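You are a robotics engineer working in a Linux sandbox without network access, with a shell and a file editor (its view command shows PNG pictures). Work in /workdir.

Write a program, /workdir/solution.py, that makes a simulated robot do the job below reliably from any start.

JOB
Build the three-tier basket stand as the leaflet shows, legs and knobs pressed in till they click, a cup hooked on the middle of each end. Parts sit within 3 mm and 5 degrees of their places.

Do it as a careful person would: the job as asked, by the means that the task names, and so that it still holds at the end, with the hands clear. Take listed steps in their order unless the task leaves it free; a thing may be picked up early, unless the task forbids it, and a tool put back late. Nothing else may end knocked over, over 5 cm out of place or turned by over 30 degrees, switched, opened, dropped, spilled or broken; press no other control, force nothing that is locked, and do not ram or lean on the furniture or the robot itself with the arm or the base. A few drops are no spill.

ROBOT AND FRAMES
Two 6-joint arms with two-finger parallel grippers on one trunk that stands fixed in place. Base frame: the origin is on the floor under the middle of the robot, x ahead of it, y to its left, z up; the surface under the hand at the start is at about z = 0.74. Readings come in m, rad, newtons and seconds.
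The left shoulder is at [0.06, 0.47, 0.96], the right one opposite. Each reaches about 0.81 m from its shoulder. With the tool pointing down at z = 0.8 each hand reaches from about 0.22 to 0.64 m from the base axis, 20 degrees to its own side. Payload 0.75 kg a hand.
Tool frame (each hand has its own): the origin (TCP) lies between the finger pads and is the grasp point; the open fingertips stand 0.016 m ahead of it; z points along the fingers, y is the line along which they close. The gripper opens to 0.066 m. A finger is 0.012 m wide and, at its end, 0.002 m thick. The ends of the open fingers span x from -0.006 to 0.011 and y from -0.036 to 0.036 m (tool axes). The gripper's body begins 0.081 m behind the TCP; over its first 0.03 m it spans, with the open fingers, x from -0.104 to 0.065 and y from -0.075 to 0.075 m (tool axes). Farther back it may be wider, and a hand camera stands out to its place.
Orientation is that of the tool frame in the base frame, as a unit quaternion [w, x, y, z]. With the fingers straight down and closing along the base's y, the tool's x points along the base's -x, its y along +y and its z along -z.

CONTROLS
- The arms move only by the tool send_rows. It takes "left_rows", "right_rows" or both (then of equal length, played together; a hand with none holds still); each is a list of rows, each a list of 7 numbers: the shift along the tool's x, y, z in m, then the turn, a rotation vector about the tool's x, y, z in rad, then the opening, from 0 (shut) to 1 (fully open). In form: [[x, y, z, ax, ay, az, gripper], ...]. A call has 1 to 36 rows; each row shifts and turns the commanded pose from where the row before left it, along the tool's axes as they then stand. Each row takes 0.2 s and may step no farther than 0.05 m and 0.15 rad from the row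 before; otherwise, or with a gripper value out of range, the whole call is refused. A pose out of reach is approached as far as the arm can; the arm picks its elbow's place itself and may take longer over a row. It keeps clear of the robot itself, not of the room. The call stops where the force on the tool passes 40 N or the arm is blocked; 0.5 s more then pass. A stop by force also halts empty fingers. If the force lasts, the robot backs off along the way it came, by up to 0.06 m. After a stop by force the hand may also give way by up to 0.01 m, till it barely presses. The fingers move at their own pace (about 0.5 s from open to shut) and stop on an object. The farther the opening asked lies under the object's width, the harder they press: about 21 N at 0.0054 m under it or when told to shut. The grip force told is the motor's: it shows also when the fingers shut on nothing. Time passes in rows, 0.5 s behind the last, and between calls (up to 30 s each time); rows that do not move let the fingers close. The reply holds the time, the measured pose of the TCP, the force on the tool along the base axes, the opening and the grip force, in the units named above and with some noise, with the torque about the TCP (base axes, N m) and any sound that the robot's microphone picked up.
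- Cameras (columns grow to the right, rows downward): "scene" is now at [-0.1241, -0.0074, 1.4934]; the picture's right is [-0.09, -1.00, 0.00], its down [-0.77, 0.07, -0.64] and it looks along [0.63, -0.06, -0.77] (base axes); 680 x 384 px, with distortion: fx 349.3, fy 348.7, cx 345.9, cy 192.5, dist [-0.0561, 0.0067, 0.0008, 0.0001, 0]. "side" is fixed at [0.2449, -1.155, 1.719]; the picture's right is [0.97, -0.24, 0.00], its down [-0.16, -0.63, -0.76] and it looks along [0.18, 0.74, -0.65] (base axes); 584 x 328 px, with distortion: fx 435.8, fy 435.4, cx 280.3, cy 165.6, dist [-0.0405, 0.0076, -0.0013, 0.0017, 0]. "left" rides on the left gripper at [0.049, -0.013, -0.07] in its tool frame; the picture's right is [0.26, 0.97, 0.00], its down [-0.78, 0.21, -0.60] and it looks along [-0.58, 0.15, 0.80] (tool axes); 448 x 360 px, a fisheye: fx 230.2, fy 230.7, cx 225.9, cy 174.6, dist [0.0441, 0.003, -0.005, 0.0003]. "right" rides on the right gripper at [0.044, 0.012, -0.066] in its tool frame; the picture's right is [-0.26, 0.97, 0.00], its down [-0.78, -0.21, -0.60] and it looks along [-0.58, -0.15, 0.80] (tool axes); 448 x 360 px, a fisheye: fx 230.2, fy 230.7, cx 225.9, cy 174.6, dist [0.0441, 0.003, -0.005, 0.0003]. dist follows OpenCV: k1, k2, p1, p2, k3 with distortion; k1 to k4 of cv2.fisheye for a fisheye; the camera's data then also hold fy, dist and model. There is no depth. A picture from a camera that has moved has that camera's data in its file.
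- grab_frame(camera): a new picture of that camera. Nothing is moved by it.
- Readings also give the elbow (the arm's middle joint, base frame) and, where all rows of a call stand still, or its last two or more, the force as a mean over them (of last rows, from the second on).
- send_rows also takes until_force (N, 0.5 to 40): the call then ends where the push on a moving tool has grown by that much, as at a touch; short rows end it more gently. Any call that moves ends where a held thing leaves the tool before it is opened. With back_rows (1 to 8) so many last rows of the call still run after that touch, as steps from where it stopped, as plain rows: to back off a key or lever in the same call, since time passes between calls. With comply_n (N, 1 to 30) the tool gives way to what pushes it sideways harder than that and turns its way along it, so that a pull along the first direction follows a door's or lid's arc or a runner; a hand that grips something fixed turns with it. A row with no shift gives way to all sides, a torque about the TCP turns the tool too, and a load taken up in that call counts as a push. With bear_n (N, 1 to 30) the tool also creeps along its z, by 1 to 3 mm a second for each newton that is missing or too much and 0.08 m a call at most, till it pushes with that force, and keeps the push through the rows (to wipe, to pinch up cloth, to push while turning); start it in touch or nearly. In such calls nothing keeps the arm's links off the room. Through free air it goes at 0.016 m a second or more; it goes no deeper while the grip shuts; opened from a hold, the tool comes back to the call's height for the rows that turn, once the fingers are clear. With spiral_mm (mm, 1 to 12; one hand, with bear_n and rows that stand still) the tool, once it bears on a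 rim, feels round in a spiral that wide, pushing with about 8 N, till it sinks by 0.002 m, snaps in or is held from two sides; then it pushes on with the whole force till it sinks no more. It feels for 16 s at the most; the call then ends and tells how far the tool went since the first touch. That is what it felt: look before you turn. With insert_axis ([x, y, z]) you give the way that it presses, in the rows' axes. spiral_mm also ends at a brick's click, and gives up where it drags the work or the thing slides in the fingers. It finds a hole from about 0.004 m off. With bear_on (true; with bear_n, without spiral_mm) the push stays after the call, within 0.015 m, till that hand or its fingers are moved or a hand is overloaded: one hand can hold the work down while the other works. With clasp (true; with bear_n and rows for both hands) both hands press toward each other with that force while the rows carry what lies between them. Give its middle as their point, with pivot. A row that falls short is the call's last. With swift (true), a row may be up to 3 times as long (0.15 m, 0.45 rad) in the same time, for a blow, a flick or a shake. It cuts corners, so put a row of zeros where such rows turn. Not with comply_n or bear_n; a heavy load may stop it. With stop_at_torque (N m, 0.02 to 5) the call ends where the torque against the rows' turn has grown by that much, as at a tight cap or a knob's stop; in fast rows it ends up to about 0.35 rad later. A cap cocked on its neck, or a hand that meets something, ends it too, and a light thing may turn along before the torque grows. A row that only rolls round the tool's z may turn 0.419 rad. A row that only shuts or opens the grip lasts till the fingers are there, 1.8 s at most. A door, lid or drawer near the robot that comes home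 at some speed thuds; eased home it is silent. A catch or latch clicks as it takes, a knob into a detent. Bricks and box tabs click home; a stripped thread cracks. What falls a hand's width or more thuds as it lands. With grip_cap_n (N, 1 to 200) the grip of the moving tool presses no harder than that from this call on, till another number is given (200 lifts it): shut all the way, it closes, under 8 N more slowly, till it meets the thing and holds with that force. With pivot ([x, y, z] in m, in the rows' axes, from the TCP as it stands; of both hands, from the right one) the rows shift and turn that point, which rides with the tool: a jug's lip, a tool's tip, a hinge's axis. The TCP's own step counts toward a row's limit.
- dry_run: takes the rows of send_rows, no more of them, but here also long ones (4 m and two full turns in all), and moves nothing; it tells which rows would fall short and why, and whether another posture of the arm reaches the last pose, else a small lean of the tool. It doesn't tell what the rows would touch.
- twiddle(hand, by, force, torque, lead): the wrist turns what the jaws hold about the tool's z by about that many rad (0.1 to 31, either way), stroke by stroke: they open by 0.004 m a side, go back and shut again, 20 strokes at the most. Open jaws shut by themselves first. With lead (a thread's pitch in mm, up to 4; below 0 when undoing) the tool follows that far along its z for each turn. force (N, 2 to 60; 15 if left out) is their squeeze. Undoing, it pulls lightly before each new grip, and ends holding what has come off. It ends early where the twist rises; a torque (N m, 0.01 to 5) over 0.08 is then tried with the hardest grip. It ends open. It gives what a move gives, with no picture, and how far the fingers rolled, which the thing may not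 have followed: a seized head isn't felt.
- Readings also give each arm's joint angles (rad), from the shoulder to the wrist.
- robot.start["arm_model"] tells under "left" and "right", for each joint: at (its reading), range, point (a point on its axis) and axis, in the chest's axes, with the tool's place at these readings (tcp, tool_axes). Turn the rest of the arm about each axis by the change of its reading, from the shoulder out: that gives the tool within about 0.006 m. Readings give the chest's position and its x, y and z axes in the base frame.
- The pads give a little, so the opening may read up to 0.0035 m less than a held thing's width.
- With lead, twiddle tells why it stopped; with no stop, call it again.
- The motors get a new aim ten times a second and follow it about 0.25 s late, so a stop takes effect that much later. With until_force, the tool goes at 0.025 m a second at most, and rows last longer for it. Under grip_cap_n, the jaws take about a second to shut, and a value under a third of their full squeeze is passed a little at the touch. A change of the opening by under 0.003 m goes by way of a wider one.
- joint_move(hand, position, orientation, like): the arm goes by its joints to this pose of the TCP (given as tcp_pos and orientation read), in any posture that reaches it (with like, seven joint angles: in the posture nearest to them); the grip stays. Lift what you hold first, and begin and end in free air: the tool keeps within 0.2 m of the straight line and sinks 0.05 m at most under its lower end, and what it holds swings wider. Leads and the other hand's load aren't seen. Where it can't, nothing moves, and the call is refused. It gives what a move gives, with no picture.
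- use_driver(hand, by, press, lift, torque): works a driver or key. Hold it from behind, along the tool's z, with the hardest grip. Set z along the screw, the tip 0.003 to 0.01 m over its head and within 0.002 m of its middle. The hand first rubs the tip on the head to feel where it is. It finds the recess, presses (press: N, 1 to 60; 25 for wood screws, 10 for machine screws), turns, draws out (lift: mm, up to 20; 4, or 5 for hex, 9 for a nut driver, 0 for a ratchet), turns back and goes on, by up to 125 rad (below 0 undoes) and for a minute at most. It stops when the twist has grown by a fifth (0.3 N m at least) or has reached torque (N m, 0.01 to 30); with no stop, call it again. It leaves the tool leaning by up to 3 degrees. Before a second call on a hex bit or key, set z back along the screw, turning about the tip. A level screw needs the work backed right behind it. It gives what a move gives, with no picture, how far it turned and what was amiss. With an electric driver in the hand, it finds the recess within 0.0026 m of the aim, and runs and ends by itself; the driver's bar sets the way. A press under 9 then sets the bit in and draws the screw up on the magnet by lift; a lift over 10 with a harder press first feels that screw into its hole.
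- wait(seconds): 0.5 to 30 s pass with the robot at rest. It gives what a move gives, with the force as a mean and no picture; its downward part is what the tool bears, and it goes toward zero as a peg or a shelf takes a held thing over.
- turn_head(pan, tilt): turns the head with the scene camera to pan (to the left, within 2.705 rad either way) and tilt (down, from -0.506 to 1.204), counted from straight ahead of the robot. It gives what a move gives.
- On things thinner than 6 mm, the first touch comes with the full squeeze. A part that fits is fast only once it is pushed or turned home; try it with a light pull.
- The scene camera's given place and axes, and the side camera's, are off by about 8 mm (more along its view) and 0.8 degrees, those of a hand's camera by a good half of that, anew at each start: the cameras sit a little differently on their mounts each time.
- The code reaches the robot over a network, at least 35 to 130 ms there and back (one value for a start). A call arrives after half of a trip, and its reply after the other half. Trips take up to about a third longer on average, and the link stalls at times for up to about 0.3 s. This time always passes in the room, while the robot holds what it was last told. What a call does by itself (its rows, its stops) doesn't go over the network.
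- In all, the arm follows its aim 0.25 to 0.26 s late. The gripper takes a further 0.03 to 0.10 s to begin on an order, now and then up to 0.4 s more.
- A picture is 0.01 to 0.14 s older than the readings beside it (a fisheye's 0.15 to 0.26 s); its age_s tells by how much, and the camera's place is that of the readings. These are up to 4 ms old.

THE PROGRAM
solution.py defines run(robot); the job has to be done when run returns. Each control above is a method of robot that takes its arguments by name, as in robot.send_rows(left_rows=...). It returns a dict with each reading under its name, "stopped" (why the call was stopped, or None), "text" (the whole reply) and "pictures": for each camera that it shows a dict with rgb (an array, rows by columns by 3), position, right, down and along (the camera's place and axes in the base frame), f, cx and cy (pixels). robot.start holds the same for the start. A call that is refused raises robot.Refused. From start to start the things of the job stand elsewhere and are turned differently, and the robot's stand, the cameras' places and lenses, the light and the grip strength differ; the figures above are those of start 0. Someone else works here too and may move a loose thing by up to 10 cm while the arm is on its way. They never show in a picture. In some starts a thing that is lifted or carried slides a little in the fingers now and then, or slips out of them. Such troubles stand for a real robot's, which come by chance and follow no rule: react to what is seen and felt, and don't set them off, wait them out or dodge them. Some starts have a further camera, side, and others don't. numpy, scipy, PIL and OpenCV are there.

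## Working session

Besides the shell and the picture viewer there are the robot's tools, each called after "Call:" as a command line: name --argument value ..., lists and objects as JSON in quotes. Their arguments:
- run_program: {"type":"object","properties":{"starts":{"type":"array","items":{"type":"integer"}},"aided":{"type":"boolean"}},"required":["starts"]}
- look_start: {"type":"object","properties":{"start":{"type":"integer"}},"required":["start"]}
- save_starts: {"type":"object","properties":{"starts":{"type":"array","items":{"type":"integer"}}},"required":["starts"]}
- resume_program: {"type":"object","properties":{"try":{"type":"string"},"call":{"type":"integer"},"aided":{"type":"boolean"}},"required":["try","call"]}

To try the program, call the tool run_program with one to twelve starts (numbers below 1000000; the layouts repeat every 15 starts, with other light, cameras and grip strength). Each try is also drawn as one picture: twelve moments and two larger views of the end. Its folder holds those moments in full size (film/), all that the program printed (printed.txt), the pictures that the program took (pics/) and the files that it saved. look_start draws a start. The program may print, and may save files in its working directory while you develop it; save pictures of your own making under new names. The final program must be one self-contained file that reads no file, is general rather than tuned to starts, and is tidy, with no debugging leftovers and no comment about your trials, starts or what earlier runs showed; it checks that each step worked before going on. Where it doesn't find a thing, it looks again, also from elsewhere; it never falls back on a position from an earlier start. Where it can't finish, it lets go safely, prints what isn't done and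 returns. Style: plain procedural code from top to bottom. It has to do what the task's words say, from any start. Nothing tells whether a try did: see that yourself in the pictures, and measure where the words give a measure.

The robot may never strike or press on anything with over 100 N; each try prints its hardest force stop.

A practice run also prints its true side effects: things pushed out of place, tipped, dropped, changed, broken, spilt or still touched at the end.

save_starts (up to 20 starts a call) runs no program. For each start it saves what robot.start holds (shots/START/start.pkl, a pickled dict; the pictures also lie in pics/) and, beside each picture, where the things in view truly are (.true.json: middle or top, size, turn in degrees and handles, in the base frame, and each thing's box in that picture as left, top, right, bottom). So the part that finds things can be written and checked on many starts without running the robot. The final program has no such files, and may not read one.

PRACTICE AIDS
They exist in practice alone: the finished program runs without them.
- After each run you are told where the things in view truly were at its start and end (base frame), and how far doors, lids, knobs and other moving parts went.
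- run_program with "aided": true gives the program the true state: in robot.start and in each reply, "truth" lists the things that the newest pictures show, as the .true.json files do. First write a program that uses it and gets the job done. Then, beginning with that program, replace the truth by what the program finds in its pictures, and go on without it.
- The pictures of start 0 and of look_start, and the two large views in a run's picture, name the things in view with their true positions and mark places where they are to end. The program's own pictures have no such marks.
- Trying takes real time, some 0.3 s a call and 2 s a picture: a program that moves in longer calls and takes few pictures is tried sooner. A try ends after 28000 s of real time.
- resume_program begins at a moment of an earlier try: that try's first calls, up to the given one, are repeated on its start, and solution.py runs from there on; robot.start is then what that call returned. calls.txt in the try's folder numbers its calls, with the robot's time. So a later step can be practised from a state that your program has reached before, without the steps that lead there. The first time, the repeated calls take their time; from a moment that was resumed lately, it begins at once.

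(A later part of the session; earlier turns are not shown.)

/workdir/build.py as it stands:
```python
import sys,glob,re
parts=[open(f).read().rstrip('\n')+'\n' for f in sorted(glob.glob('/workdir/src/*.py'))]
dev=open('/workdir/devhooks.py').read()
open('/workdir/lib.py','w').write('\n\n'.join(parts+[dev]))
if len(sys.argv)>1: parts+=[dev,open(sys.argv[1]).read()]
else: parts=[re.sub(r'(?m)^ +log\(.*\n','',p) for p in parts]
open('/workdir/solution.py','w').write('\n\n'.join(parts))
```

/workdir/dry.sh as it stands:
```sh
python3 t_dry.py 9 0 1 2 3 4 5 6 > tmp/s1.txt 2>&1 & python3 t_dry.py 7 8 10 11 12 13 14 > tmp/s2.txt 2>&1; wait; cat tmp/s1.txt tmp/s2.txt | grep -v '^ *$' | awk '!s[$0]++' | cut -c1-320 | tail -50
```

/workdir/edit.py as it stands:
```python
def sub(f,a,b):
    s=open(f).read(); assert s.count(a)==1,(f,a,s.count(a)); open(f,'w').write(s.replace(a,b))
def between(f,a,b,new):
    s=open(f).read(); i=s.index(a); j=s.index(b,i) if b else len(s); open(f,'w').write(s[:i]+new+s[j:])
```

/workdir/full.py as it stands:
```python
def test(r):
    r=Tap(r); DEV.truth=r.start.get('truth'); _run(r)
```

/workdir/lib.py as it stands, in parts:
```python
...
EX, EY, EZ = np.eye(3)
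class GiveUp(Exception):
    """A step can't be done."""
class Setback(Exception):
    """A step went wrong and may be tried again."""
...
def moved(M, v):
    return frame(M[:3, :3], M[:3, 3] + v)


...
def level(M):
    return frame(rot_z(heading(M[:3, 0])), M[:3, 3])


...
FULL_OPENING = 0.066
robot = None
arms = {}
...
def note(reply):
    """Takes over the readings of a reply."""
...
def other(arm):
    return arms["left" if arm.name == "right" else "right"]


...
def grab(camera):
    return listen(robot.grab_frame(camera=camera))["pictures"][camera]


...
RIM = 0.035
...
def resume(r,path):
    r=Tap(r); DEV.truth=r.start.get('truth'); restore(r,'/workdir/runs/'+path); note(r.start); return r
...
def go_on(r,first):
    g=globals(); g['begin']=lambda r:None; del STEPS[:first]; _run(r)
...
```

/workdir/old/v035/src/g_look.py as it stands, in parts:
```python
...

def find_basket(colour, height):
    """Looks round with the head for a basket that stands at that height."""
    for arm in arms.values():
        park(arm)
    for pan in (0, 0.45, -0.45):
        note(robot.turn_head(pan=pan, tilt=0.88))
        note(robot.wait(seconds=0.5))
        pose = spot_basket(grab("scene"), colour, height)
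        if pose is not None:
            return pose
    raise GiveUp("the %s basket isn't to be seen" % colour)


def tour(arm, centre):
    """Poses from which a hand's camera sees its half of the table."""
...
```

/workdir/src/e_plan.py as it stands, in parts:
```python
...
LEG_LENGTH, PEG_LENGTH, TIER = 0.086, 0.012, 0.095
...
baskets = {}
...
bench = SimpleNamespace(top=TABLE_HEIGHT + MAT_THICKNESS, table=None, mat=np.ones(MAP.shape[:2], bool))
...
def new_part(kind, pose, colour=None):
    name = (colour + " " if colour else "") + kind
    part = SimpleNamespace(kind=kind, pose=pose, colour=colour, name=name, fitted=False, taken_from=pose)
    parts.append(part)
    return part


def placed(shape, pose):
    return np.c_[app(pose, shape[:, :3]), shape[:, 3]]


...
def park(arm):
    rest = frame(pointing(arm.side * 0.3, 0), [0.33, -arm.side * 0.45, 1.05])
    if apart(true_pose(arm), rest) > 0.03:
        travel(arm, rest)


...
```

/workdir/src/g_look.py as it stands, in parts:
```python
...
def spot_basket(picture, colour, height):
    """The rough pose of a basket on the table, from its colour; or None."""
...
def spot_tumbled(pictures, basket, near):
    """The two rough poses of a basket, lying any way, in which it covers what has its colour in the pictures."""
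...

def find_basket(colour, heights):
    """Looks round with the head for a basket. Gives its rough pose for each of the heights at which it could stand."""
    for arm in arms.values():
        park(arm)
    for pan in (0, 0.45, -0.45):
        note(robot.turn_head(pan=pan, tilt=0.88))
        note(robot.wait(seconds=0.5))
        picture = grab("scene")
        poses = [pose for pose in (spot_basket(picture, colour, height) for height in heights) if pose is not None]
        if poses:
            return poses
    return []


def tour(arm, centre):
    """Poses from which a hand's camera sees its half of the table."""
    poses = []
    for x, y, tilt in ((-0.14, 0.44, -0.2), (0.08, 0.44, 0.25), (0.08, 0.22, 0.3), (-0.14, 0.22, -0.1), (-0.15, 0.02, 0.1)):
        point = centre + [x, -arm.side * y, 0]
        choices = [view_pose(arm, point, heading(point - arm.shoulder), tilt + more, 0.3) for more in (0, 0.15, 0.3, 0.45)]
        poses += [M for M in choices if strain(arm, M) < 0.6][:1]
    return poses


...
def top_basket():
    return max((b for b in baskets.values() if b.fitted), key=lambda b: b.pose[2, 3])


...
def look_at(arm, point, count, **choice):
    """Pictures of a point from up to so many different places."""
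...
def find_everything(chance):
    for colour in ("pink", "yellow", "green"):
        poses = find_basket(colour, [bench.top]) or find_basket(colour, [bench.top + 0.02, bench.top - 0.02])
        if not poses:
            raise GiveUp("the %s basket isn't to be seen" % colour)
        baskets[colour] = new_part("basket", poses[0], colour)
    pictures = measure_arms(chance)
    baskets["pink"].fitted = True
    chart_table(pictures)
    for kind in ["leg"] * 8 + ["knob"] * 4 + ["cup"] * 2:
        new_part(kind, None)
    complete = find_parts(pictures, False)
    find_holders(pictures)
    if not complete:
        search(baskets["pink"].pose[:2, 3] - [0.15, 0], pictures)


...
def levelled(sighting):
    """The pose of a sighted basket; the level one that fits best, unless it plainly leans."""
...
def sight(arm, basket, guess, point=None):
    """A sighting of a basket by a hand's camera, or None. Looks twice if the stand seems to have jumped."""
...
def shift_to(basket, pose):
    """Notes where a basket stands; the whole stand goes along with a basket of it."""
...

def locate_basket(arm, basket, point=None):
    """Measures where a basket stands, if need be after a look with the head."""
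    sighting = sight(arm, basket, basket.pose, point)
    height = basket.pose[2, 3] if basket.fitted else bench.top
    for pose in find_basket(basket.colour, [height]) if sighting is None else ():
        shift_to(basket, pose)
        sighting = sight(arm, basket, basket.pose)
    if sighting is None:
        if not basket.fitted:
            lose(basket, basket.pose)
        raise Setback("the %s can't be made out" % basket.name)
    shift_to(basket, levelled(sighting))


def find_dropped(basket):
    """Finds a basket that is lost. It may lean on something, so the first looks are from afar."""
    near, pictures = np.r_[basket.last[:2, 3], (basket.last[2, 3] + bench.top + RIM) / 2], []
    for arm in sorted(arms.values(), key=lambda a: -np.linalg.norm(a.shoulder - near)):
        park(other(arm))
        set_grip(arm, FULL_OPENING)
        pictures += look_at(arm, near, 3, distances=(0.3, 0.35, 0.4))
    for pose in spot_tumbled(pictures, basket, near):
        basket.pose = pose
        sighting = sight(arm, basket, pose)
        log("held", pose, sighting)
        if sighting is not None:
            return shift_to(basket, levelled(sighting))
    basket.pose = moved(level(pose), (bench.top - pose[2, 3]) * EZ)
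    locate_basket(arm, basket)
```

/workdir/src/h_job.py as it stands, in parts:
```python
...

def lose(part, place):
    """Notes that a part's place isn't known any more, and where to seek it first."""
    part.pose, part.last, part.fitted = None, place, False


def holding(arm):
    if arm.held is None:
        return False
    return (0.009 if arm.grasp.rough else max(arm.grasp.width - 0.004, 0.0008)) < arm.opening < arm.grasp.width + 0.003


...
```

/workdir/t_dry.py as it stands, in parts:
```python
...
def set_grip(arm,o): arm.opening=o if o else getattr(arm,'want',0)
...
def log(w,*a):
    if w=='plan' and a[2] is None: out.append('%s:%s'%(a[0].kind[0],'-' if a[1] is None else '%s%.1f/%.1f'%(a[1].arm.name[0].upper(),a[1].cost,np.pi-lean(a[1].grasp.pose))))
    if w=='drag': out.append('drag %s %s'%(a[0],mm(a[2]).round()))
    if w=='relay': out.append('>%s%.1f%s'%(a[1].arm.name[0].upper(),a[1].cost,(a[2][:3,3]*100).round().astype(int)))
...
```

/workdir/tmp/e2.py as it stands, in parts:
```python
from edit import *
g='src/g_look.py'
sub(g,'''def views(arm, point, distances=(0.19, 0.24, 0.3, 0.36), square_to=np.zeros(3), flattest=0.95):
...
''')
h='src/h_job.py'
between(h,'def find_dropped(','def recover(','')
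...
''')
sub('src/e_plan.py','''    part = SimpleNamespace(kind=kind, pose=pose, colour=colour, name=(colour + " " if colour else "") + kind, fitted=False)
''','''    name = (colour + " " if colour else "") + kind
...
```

```bash
cd /workdir && cat > tmp/e3.py <<'EOF'
from edit import *
g='src/g_look.py'
between(g,'def find_basket(','def tour(','''def find_basket(colour, height):
    """Looks round with the head for a basket that stands so high. Gives its rough pose, or None."""
    for arm in arms.values():
        park(arm)
    for pan in (0, 0.45, -0.45):
        note(robot.turn_head(pan=pan, tilt=0.88))
        note(robot.wait(seconds=0.5))
        pose = spot_basket(grab("scene"), colour, height)
        if pose is not None:
            return pose
    return None


''')
sub(g,'''        poses = find_basket(colour, [bench.top]) or find_basket(colour, [bench.top + 0.02, bench.top - 0.02])
        if not poses:
            raise GiveUp("the %s basket isn't to be seen" % colour)
        baskets[colour] = new_part("basket", poses[0], colour)
''','''        for height in (bench.top, bench.top + 0.02, bench.top - 0.02):
            pose = find_basket(colour, height)
            if pose is not None:
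                break
        else:
            raise GiveUp("the %s basket isn't to be seen" % colour)
        baskets[colour] = new_part("basket", pose, colour)
''')
between(g,'def locate_basket(',None,'''def locate_basket(arm, basket, point=None):
    """Measures where a basket stands, if need be after a look with the head."""
    sighting = sight(arm, basket, basket.pose, point)
    if sighting is None:
        pose = find_basket(basket.colour, basket.pose[2, 3] if basket.fitted else bench.top)
        if pose is not None:
            shift_to(basket, pose)
            sighting = sight(arm, basket, basket.pose)
    if sighting is None:
        if not basket.fitted:
            lose(basket, basket.pose)
        raise Setback("the %s can't be made out" % basket.name)
    shift_to(basket, levelled(sighting))


def find_dropped(basket):
    """Finds a basket that is lost. It may lie on the stand or lean on it, so the first looks are from afar."""
    by_stand = np.linalg.norm((basket.last - top_basket().pose)[:2, 3]) < 0.2
    height = min(basket.last[2, 3], top_basket().pose[2, 3] + TIER) if by_stand else bench.top
    basket.pose = moved(level(basket.last), (height - basket.last[2, 3]) * EZ)
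    near, pictures = np.r_[basket.last[:2, 3], (height + bench.top + RIM) / 2], []
    for arm in sorted(arms.values(), key=lambda a: -np.linalg.norm(a.shoulder - near)):
        park(other(arm))
        set_grip(arm, FULL_OPENING)
        pictures += look_at(arm, near, 3, distances=(0.3, 0.35, 0.4))
    for pose in spot_tumbled(pictures, basket, near):
        basket.pose = pose
        sighting = sight(arm, basket, pose)
        log("held", pose, sighting)
        if sighting is not None:
            return shift_to(basket, levelled(sighting))
    locate_basket(arm, basket)
''')
h='src/h_job.py'
s=open(h).read(); i=s.index('def lose('); j=s.index('def holding('); fn=s[i:j]; open(h,'w').write(s[:i]+s[j:])
sub('src/e_plan.py','def placed(shape, pose):',fn+'def placed(shape, pose):')
EOF
PYTHONPATH=. python3 tmp/e3.py; grep -n 'find_basket\|locate_basket' t_dry.py t_survey.py t_mc.py t_cup.py
cat > exp20.py <<'EOF'
def test(r):
    r=resume(r,'056_start107/ck_c646.pkl')
    go_on(r,5)
EOF
python3 build.py exp20.py
```

```text
t_dry.py:29:L.find_basket=nofind
```

Call:
resume_program --try "056_start107" --call 646 --aided true

```text
start 107: the program ran to its end; ended at 1563 s after 244 calls; force stops 0; side effects: none; picture: runs/057_start107/film.png
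truly, at the start (base frame, m): yellow tier basket middle [0.373, 0.116, 0.766], turned 88.0 degrees; green tier basket middle [0.391, -0.454, 0.766], turned -175.0 degrees; hook-on cup middle [0.366, -0.257, 0.771], turned -36.0 degrees; hook-on cup middle [0.522, 0.359, 0.762], turned 54.0 degrees; push-in leg middle [0.565, 0.035, 0.793], turned -90.0 degrees; push-in leg middle [0.565, 0.082, 0.793], turned -90.0 degrees; push-in leg middle [0.565, 0.129, 0.793], turned -90.0 degrees; push-in leg middle [0.565, 0.176, 0.793], turned -90.0 degrees; push-in leg middle [0.565, -0.255, 0.793], turned -90.0 degrees; push-in leg middle [0.565, -0.302, 0.793], turned -90.0 degrees; push-in leg middle [0.565, -0.349, 0.793], turned -90.0 degrees; push-in leg middle [0.565, -0.396, 0.793], turned -90.0 degrees; corner knob middle [0.304, -0.229, 0.755], turned 17.0 degrees; corner knob middle [0.604, -0.243, 0.764], turned 10.0 degrees; corner knob middle [0.389, -0.163, 0.764], turned -36.0 degrees; corner knob middle [0.481, 0.044, 0.764], turned -155.0 degrees
truly, at the end (base frame, m): yellow tier basket middle [0.485, -0.12, 0.862], turned 100.0 degrees; green tier basket middle [0.486, -0.12, 0.957], turned 100.0 degrees; hook-on cup middle [0.506, -0.233, 0.955], turned -80.0 degrees; hook-on cup middle [0.466, -0.007, 0.955], turned 100.0 degrees; push-in leg middle [0.529, -0.021, 0.815], turned -110.0 degrees; push-in leg middle [0.41, -0.042, 0.815], turned 45.0 degrees; push-in leg middle [0.41, -0.042, 0.91], turned -119.0 degrees; push-in leg middle [0.529, -0.02, 0.91], turned -70.0 degrees; push-in leg middle [0.442, -0.22, 0.815], turned -91.0 degrees; push-in leg middle [0.561, -0.199, 0.815], turned -140.0 degrees; push-in leg middle [0.442, -0.22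, 0.91], turned -56.0 degrees; push-in leg middle [0.561, -0.199, 0.91], turned -23.0 degrees; corner knob middle [0.442, -0.22, 0.978], turned -3.0 degrees; corner knob middle [0.561, -0.198, 0.978], turned -59.0 degrees; corner knob middle [0.41, -0.041, 0.978], turned -5.0 degrees; corner knob middle [0.529, -0.02, 0.978], turned -123.0 degrees
end call 244 t 1563.0 cpu 26 MB 200
```

```bash
cd /workdir && grep -v -E 'lineup|advance|CHECK' runs/057_start107/dev.txt | head -16 | cut -c1-170; for s in 056_start105 056_start108 055_start90 053_start85; do echo == $s; grep -v CHECK runs/$s/dev.txt | grep -B34 -m1 'missed a leg' | grep -v -E 'move' | cut -c1-120; done
```

```text
[18] held [ 0.7 -4.2 -1.  -2.2 -1.6 33.6] [115, 2, 13]
[20] plan green basket at [ 453.2 -249.8  847.2] right cost 0.53 tilt 0.4
[25] close [-0.   1.3 -0.2 11.3  6.1 -1. ] [94, 0, 13]
[32] grip 2.1 [-0.9  0.4 -0. ]
[34] held [ 0.1  1.  -0.1 12.1  5.2  0.8] [53, 0, 7]
[37] held [ -4.7   0.1  -4.5 -11.4  25.7   0.1] [79, 0, 6]
[45] stir [-0.9 -1.4 -4.5] F[-5.  0. -1.]
[48] held [-0.8  0.8  0.2  3.7  1.6 -1.5] [80, 0, 6]
[48] highest 3.3
[53] held [-0.5 -0.2  0.6 -3.3  5.6 -4.4] [120, 2, 14]
[53] done green basket
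Done: the green basket.
[53] plan knob at [ 612.5 -241.9  749.4] right cost 1.67 tilt 0.8
[56] relocate knob 0.54 [ 0.4 -1.  -0.3  0.  -0.   0. ]
[64] grip 18.2 [0.6 0.5 0.4]
[66] load knob 0.50 [-1.3  0.1  0.1 -0.1  0.1  0.1] true [-8.4 -1.2  0.1] tilt 0/0
== 056_start105
[226] advance [-0.  -0.2  0.6] F[ 2. -1.  2.]
[227] advance [0.4 0.  0.2] F[ 1. -1.  2.]
[228] advance [ 0.3 -0.5  0.3] F[ 1. -1.  1.]
[229] advance [ 0.5 -0.   0.4] F[ 0. -1.  2.]
[230] grip 2.0 [-0.  -0.1  0.3]
[232] held [ 0.4 -0.8  0.6  0.1 -1.7  7.6] [43, 0, 10]
[234] held [ 0.1  1.9 -3.5 73.3  2.4  1.3] [57, 0, 9]
[235] lineup [-0.  -1.4 -1.2] F[-9.  0. -1.]
[236] lineup [-0.2 -1.5 -0.9] F[ 2. -1.  2.]
[237] lineup [ 0.3 -0.2 -0.5] F[-9.  1. -1.]
[238] advance [0.2 0.9 0.4] F[ 9. -1. -1.]
[239] advance [ 0.2 -0.2  0.1] F[10. -2. -1.]
[240] advance [0.8 0.1 8.6] F[11. -0. -1.]
[241] stir [0.4 1.2 4.7] F[-2.  1. -1.]
[242] advance [ 1.  -0.   3.4] F[ 2. -1.  1.]
[243] advance [ 0.6 -0.   1.6] F[ 9. -1. -1.]
[244] advance [ 0.1  0.4 -1.7] F[ 6. -1. -0.]
[245] advance [0.4 1.4 1.7] F[ 3.  0. -1.]
[246] advance [0.6 2.  9. ] F[-9.  1. -1.]
[247] stir [-1.7  2.1  4.6] F[-8.  1. -2.]
[248] advance [0.1 0.5 2.8] F[ 5. -0. -0.]
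[249] advance [-0.7  1.2  2.5] F[ 4.  0. -1.]
[250] advance [-0.8  1.3  5.6] F[-4.  1. -1.]
[251] stir [-1.2  1.2  4.6] F[-10.   1.  -1.]
[252] advance [-0.4 -0.   0.8] F[ 2. -0. -1.]
[253] advance [-0.7  0.4  8.7] F[-1. -1. -2.]
[254] held [ 0.  -0.5  0.  -0.9 -2.  -2.6] [56, 0, 9]
[254] highest 28.3
[257] held [-1.1 -0.3 -0.4 -3.4  2.3  2.2] [55, 0, 8]
[259] advance [-1.5  0.8 -0.8] F[-1.  0.  1.]
[260] advance [-0.6  1.6 -0.8] F[-0.  0.  1.]
[261] advance [1.6 0.1 0.7] F[ 1. -1.  1.]
[262] advance [0.8 0.6 0.7] F[-0.  2.  3.]
[263] advance [0.6 1.  2.5] F[0. 1. 6.]
Again, since the yellow basket missed a leg.
== 056_start108
[223] close [ 0.1 -0.6  1.2  0.  -0.  -0.9] [78, 1, 14]
[224] lineup [-1.1  1.3  0.7] F[1. 0. 3.]
[225] lineup [-2.7 -1.3 -1.9] F[-3. -1.  2.]
[226] lineup [ 1.2 -0.3  0.5] F[-0. -1.  1.]
[227] advance [-1.1 -0.7  0.1] F[-2.  0.  2.]
[228] advance [-1.6 -0.3 -0.1] F[-3. -1.  1.]
[229] advance [-0.   0.5 -0.4] F[-2.  0.  1.]
[230] advance [-1.5  0.6 -0.2] F[-4. -0.  1.]
[232] grip 2.2 [0.1 0.1 0.4]
[234] held [ -0.2   0.6   1.4 -11.6  -4.6   0.2] [64, 1, 8]
[236] held [-0.1 -0.  -0.8  1.  -8.6 -4.7] [61, 0, 8]
[237] lineup [ 2.  -0.7  1.3] F[ 2. -0.  1.]
[238] lineup [-0.1  0.1 -2.2] F[ 9.  0. -1.]
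[239] advance [0.6 0.  1.8] F[1. 0. 0.]
[240] advance [ 0.2 -0.2  1.8] F[ 1. -0.  1.]
[241] advance [ 0.4 -0.4  2.7] F[2. 1. 3.]
[242] advance [ 1.4 -0.3  5.1] F[-2.  1.  1.]
[243] stir [-1.4  0.2 -4. ] F[-6. -1. -1.]
[244] advance [-1.  -0.3 -1.9] F[-8.  0. -1.]
[245] advance [ 0.6 -0.2 -1.1] F[ 8. -0. -1.]
[246] advance [1.1 0.2 5.5] F[ 6.  0. -2.]
[247] stir [ 0.1 -1.1  5.7] F[-6.  0. -0.]
[248] advance [-0.2 -0.3  2.9] F[-6. -1. -1.]
[249] advance [ 0.2 -0.4  5.7] F[-8. -1. -1.]
[250] stir [-0.8  1.   4.7] F[-8. -1. -1.]
[251] advance [-0.6  0.   3.1] F[-2.  0. -1.]
[252] advance [0.3 0.4 6.5] F[-4. -0. -0.]
[253] held [ 0.1  0.3  0.   1.  -5.6  2.3] [62, 0, 8]
[253] highest 18.8
[256] held [ 0.2  0.1  0.1 -5.9  4.3 -1.5] [65, 0, 8]
[258] advance [0.7 0.5 0.4] F[ 1. -0.  1.]
[259] advance [-1.5  0.1 -0.7] F[-2. -0.  1.]
[260] advance [-0.5  0.6  0.4] F[-1.  0.  2.]
[261] advance [0.9 1.1 2.4] F[-4.  2. 10.]
Again, since the yellow basket missed a leg.
== 055_start90
[211] press [-0.4  0.4 -1.1] F[-0.9  0.8  8.1] {'snap'}
[214] done leg
Done: the lower legs.
[217] plan yellow basket at [400.8 241.7 747. ] left cost 1.97 tilt 0.6
[223] close [ 0.5  0.4  0.9 -0.   0.  -0.3] [95, 1, 9]
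[224] lineup [ 0.6 -1.3 -0.2] F[ 1. -1.  2.]
[225] lineup [ 0.6 -1.1  1. ] F[ 0. -1.  2.]
[226] advance [-0.   0.6 -0.5] F[ 1. -1.  2.]
[227] advance [ 0.1 -0.1  0.3] F[ 0. -0.  1.]
[228] advance [-0.1  0.6 -2.2] F[-0. -0.  2.]
[229] advance [-0.3 -0.  -0.5] F[-0. -0.  1.]
[230] grip 2.0 [0.2 0.6 0.8]
[232] held [ 0.2 -0.6  1.1  2.8  2.1  3.2] [58, 0, 6]
[234] held [ 0.3  0.6 -0.2  0.6  2.2  2.4] [57, 0, 6]
[235] lineup [-0.2 -0.  -0.9] F[-3.  1.  0.]
[236] lineup [-0.2 -0.3  1. ] F[ 1. -0. -1.]
[237] advance [ 0.4 -0.5 -0.2] F[ 6. -1.  1.]
[238] advance [ 0.7 -0.6  2.7] F[ 2. -1. -0.]
[239] advance [-1.1  0.2  2.7] F[-7.  1. -0.]
[240] advance [-0.7  0.7  3.7] F[-8.  0.  1.]
[241] stir [ 0.8 -0.6  0.8] F[-9.  0. -2.]
[242] advance [0.4 0.1 2.9] F[-7.  1. -1.]
[243] advance [2.1 0.  6. ] F[ 1. -0. -1.]
[244] stir [-1.4  0.5  1.5] F[-8.  2. -1.]
[245] advance [0.9 0.2 3.4] F[-1.  1.  0.]
[246] advance [1.1 0.3 5.1] F[-1.  0. -0.]
[247] stir [-0.3  0.5  1.2] F[-6.  0. -1.]
[248] advance [-0.   0.   3.2] F[-7.  1. -1.]
[249] advance [0.8 0.4 4.6] F[0. 1. 0.]
[250] held [ 0.3  0.2  0.1  3.8 -0.1  0.9] [58, 0, 6]
[250] highest 17.2
[253] held [ 0.   0.3 -0.3  0.2  1.9  2.1] [59, 0, 6]
[255] advance [-0.6 -0.1  1.8] F[-0.  1.  2.]
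[256] advance [ 0.3 -0.5  3.1] F[-0.  0.  0.]
Again, since the yellow basket missed a leg.
== 053_start85
[193] plan yellow basket at [360.4 215.6 749.9] left cost 1.29 tilt 0.6
[199] close [-2.6 -0.7  1.4  0.   0.   1.6] [59, 0, 12]
[200] lineup [ 0.5 -1.9  2.2] F[ 6. -2. -1.]
[201] lineup [-0.5 -1.3 -2. ] F[-1. -0.  1.]
[202] lineup [-0.7  0.2 -0.4] F[ 0. -1. -1.]
[203] advance [0.2 0.7 0.9] F[ 3.  0. -1.]
[204] advance [ 0.3 -0.4  0.8] F[-0. -0.  2.]
[205] advance [ 0.4 -0.5  1.5] F[1. 0. 2.]
[206] advance [ 1.2 -0.9  0.8] F[ 2. -1.  0.]
[209] grip 2.3 [-1.1 -0.4 -0.3]
[211] held [-2.   0.5  1.7 -8.7 -6.1 -2.1] [41, 0, 2]
[214] held [  0.5  -0.5   0.    1.3 -10.4  -2.2] [40, 0, 3]
[215] lineup [-1.3  0.9  1.1] F[ 8.  1. -2.]
[216] lineup [-1.5  1.2 -1.5] F[-6. -1. -0.]
[217] lineup [-0.6 -0.1 -1.6] F[-9. -0. -0.]
[218] advance [-0.1 -0.9 -0.5] F[4. 1. 1.]
[219] advance [ 0.1 -0.1  2.3] F[-4.  0. -0.]
[220] advance [0.1 0.3 2.3] F[-7. -1.  0.]
[221] advance [0.9 1.  5.2] F[-1. -0.  1.]
[222] stir [0.  1.7 0.6] F[-5. -1.  1.]
[223] advance [0.1 0.5 2.8] F[-3.  1.  1.]
[224] advance [1.2 0.7 5.4] F[-3.  0.  2.]
[225] stir [0.3 1.  0.3] F[-8. -2. -1.]
[226] advance [-0.9 -1.1  0.8] F[-2. -0. -2.]
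[227] advance [1.9 0.5 7.1] F[11.  1. -1.]
[228] stir [-0.6  2.9  1.1] F[-6. -1. -1.]
[229] advance [0.2 0.5 2.9] F[-0.  0. -0.]
[230] advance [1.3 1.3 5.1] F[-2. -1.  0.]
[231] held [ 0.3 -0.6 -0.1 -1.6 -2.8  1.4] [43, 0, 2]
[231] highest 16.2
[235] held [-0.1  0.1  0.3 -0.5 10.4  1.5] [40, 0, 2]
[237] advance [ 1.3 -0.5 -0.2] F[ 2. -0.  1.]
[238] advance [ 0.4 -0.4 -0.5] F[-4. -0.  4.]
[239] advance [ 0.7 -0.3  2.4] F[3. 0. 2.]
Again, since the yellow basket missed a leg.
```

```bash
cd /workdir; sed -n 22,32p t_dry.py; python3 build.py full.py; bash dry.sh | cut -c1-200 | tail -22; python3 build.py; python3 unused.py; grep -n -E 'log\(|pickle|open\(' solution.py; awk 'length>130' solution.py; wc -l solution.py
```

```text
def log(w,*a):
    if w=='plan' and a[2] is None: out.append('%s:%s'%(a[0].kind[0],'-' if a[1] is None else '%s%.1f/%.1f'%(a[1].arm.name[0].upper(),a[1].cost,np.pi-lean(a[1].grasp.pose))))
    if w=='drag': out.append('drag %s %s'%(a[0],mm(a[2]).round()))
    if w=='relay': out.append('>%s%.1f%s'%(a[1].arm.name[0].upper(),a[1].cost,(a[2][:3,3]*100).round().astype(int)))
for k,v in dict(learn_play=lambda *a:None,follow=follow,set_grip=set_grip,sight=sight,grip=grip,press=press,see_hung=see_hung,log=log,snap=lambda a:None,relocate=lambda *a:True,check_load=lambda a:None,relax=lambda a:None,see_basket=lambda *a:None,print=lambda t:t.startswith('Done') or out.append('\n   '+t+'\n')).items(): setattr(L,k,v)
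L.begin=lambda r:None; del STEPS[0]
def nofind(*a): return []
L.find_basket=nofind
def search(*a):
    for p in parts:
        if p.pose is None: p.pose=p.last
9 31s l:R0.6/0.2 l:R1.7/0.8 l:R0.3/0.4 l:L3.2/0.9 b:- >L0.4[31  0 88] l:R0.3/0.4 l:- >L2.3[41 -8 75] l:R0.6/0.7 l:R0.2/0.4 l:L0.8/0.7 b:R0.3/0.0 k:R2.1/0.8 k:R1.5/0.8 k:R0.7/0.4 k:R1.7/0.8 c:R1.6/0.7 
0 33s >R1.2[35  8 75] l:R0.5/0.2 l:R1.5/0.7 l:R0.3/0.3 l:L1.2/0.4 b:L2.1/0.6 l:L0.8/0.7 l:R0.2/0.5 l:L0.1/0.5 l:R0.2/0.4 b:R0.3/0.0 k:L1.3/0.8 k:R1.4/0.8 k:R0.5/0.4 k:R0.6/0.4 c:- >L0.7[54 34 74] c:L1
1 31s l:R0.4/0.4 l:R1.5/0.8 l:R0.5/0.2 l:L1.3/0.3 b:R1.0/0.4 l:L0.9/0.7 l:R0.2/0.5 l:L0.1/0.5 l:R0.2/0.4 b:R0.4/0.0 k:L1.9/0.8 k:R1.8/0.6 k:R1.3/0.4 k:R2.0/0.5 c:- >L0.7[54 34 74] c:L1.1/0.8 c:R0.6/0.
2 27s l:R0.5/0.2 l:R1.7/0.8 l:R0.3/0.3 l:L1.6/0.4 b:R0.6/0.4 l:R0.2/0.5 l:L0.9/0.8 l:R0.2/0.4 l:L0.1/0.5 b:R0.3/0.0 k:L1.4/0.9 k:R1.7/0.8 k:R1.3/0.8 k:R1.0/0.0 c:L1.8/0.8 c:R1.5/0.4
3 33s >R1.8[ 35 -19  75] l:R0.4/0.5 l:L1.6/0.7 l:R0.5/0.2 l:L0.7/0.3 b:L0.9/0.4 l:L0.5/0.6 l:R0.3/0.4 l:L0.2/0.5 l:R0.2/0.4 b:R0.3/0.2 k:L1.4/0.7 k:R0.8/0.4 k:L1.2/0.4 k:R0.5/0.4 c:- >L0.8[56 39 74] c
4 32s l:R0.4/0.3 l:R0.3/0.5 l:R0.5/0.2 l:L1.2/0.4 b:R0.5/0.4 l:L1.1/0.8 l:R0.3/0.5 l:L0.2/0.5 l:R0.3/0.3 b:R0.2/0.0 k:L1.3/0.8 k:R0.5/0.2 k:R0.6/0.2 k:R1.4/0.7 c:- >L0.4[52 29 74] c:L1.1/0.8 c:R0.6/0.
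5 30s l:R0.8/0.3 l:L0.8/0.5 l:R0.3/0.4 l:L0.5/0.2 b:L0.7/0.0 l:L0.2/0.5 l:R0.2/0.5 l:L0.2/0.4 l:R0.2/0.4 b:R0.6/0.4 k:L1.2/0.8 k:R1.2/0.8 k:L0.7/0.4 k:R0.7/0.4 c:- >L0.9[56 43 74] c:L0.5/0.4 c:R0.9/0.
6 28s l:R0.4/0.4 l:L1.0/0.3 l:R0.4/0.2 l:L0.5/0.2 b:L0.6/0.4 l:L0.3/0.5 l:R0.3/0.5 l:L0.2/0.4 l:R0.3/0.4 b:R0.4/0.0 k:R0.6/0.3 k:L0.8/0.5 k:R0.6/0.0 k:L1.6/0.9 c:R0.6/0.0 c:L0.7/0.4
7 29s l:R0.6/0.5 l:L0.9/0.5 l:R0.5/0.2 l:L0.5/0.2 b:L0.5/0.4 l:R0.2/0.5 l:L0.5/0.5 l:R0.2/0.4 l:L0.2/0.4 b:R0.6/0.4 k:L1.6/0.8 k:R2.6/0.7 k:L0.7/0.4 k:R0.6/0.4 c:L0.8/0.4 c:R0.7/0.2
8 28s l:R0.4/0.3 l:R0.3/0.5 l:R0.5/0.2 l:L1.4/0.4 b:R1.0/0.4 l:L1.2/0.8 l:R0.3/0.5 l:L0.2/0.5 l:R0.3/0.3 b:R0.2/0.0 k:L1.5/0.8 k:R2.0/0.7 k:R1.6/0.8 k:R0.7/0.1 c:L1.2/0.8 c:R0.5/0.0
10 32s l:R0.4/0.4 l:R1.7/0.8 l:R0.5/0.2 l:L1.4/0.3 b:L1.3/0.6 l:L1.1/0.7 l:R0.3/0.5 l:L0.1/0.5 l:R0.2/0.4 b:R0.3/0.0 k:L1.3/0.8 k:R1.2/0.8 k:R0.6/0.5 k:R0.9/0.1 c:- >L0.2[46 21 75] c:L1.1/0.8 c:- >R1.
11 28s l:R0.5/0.2 l:R1.5/0.8 l:R0.3/0.3 l:L1.4/0.3 b:R0.9/0.4 l:R0.2/0.5 l:L1.3/0.8 l:R0.2/0.4 l:L0.2/0.5 b:R0.3/0.2 k:L1.3/0.8 k:R0.5/0.3 k:R0.7/0.4 k:R0.6/0.3 c:L1.9/0.7 c:R0.7/0.0
12 28s l:R0.4/0.4 l:R1.5/0.8 l:R0.5/0.2 l:L1.2/0.3 b:R0.9/0.4 l:L0.9/0.7 l:R0.3/0.5 l:L0.1/0.5 l:R0.2/0.4 b:R0.3/0.0 k:R2.7/0.9 k:R1.3/0.8 k:R1.3/0.8 k:R1.2/0.6 c:L1.1/0.8 c:R0.9/0.2
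13 30s l:R0.4/0.4 l:L0.8/0.3 l:R0.4/0.2 l:L0.5/0.2 b:L0.6/0.4 l:L0.5/0.4 l:R0.3/0.5 l:L0.2/0.4 l:R0.3/0.4 b:R0.3/0.2 k:L1.3/0.8 k:R0.9/0.3 k:R0.7/0.4 k:R0.8/0.2 c:L1.5/0.6 c:R1.6/0.2
14 34s >R0.8[ 56 -55  74] l:R0.4/0.4 l:R1.5/0.8 l:R0.5/0.2 l:L1.3/0.4 b:L1.2/0.6 l:L0.9/0.7 l:R0.3/0.5 l:L0.1/0.5 l:R0.2/0.4 b:R0.3/0.0 k:L1.3/0.8 k:R0.6/0.3 k:R0.6/0.4 k:R0.7/0.0 c:L1.9/0.7 c:R0.6/0.
unused top ['run']
dups []
begin shadows {'robot'}
solid UNDEFINED {'hollow'}
run shadows {'robot'}
long lines 0 of 2289 129
1080:        image = cv2.GaussianBlur(np.log(picture["rgb"] + np.float32(25)), (0, 0), 0.8)
2289 solution.py
```

```bash
cd /workdir && sed -i 's/def nofind(\*a): return \[\]/def nofind(*a): return None/' t_dry.py; mkdir -p old/v058 && cp -r src solution.py old/v058/; df -h /workdir | tail -1; du -sh runs
```

```text
/dev/vda        252G   15G   67G  19% /
13G	runs
```

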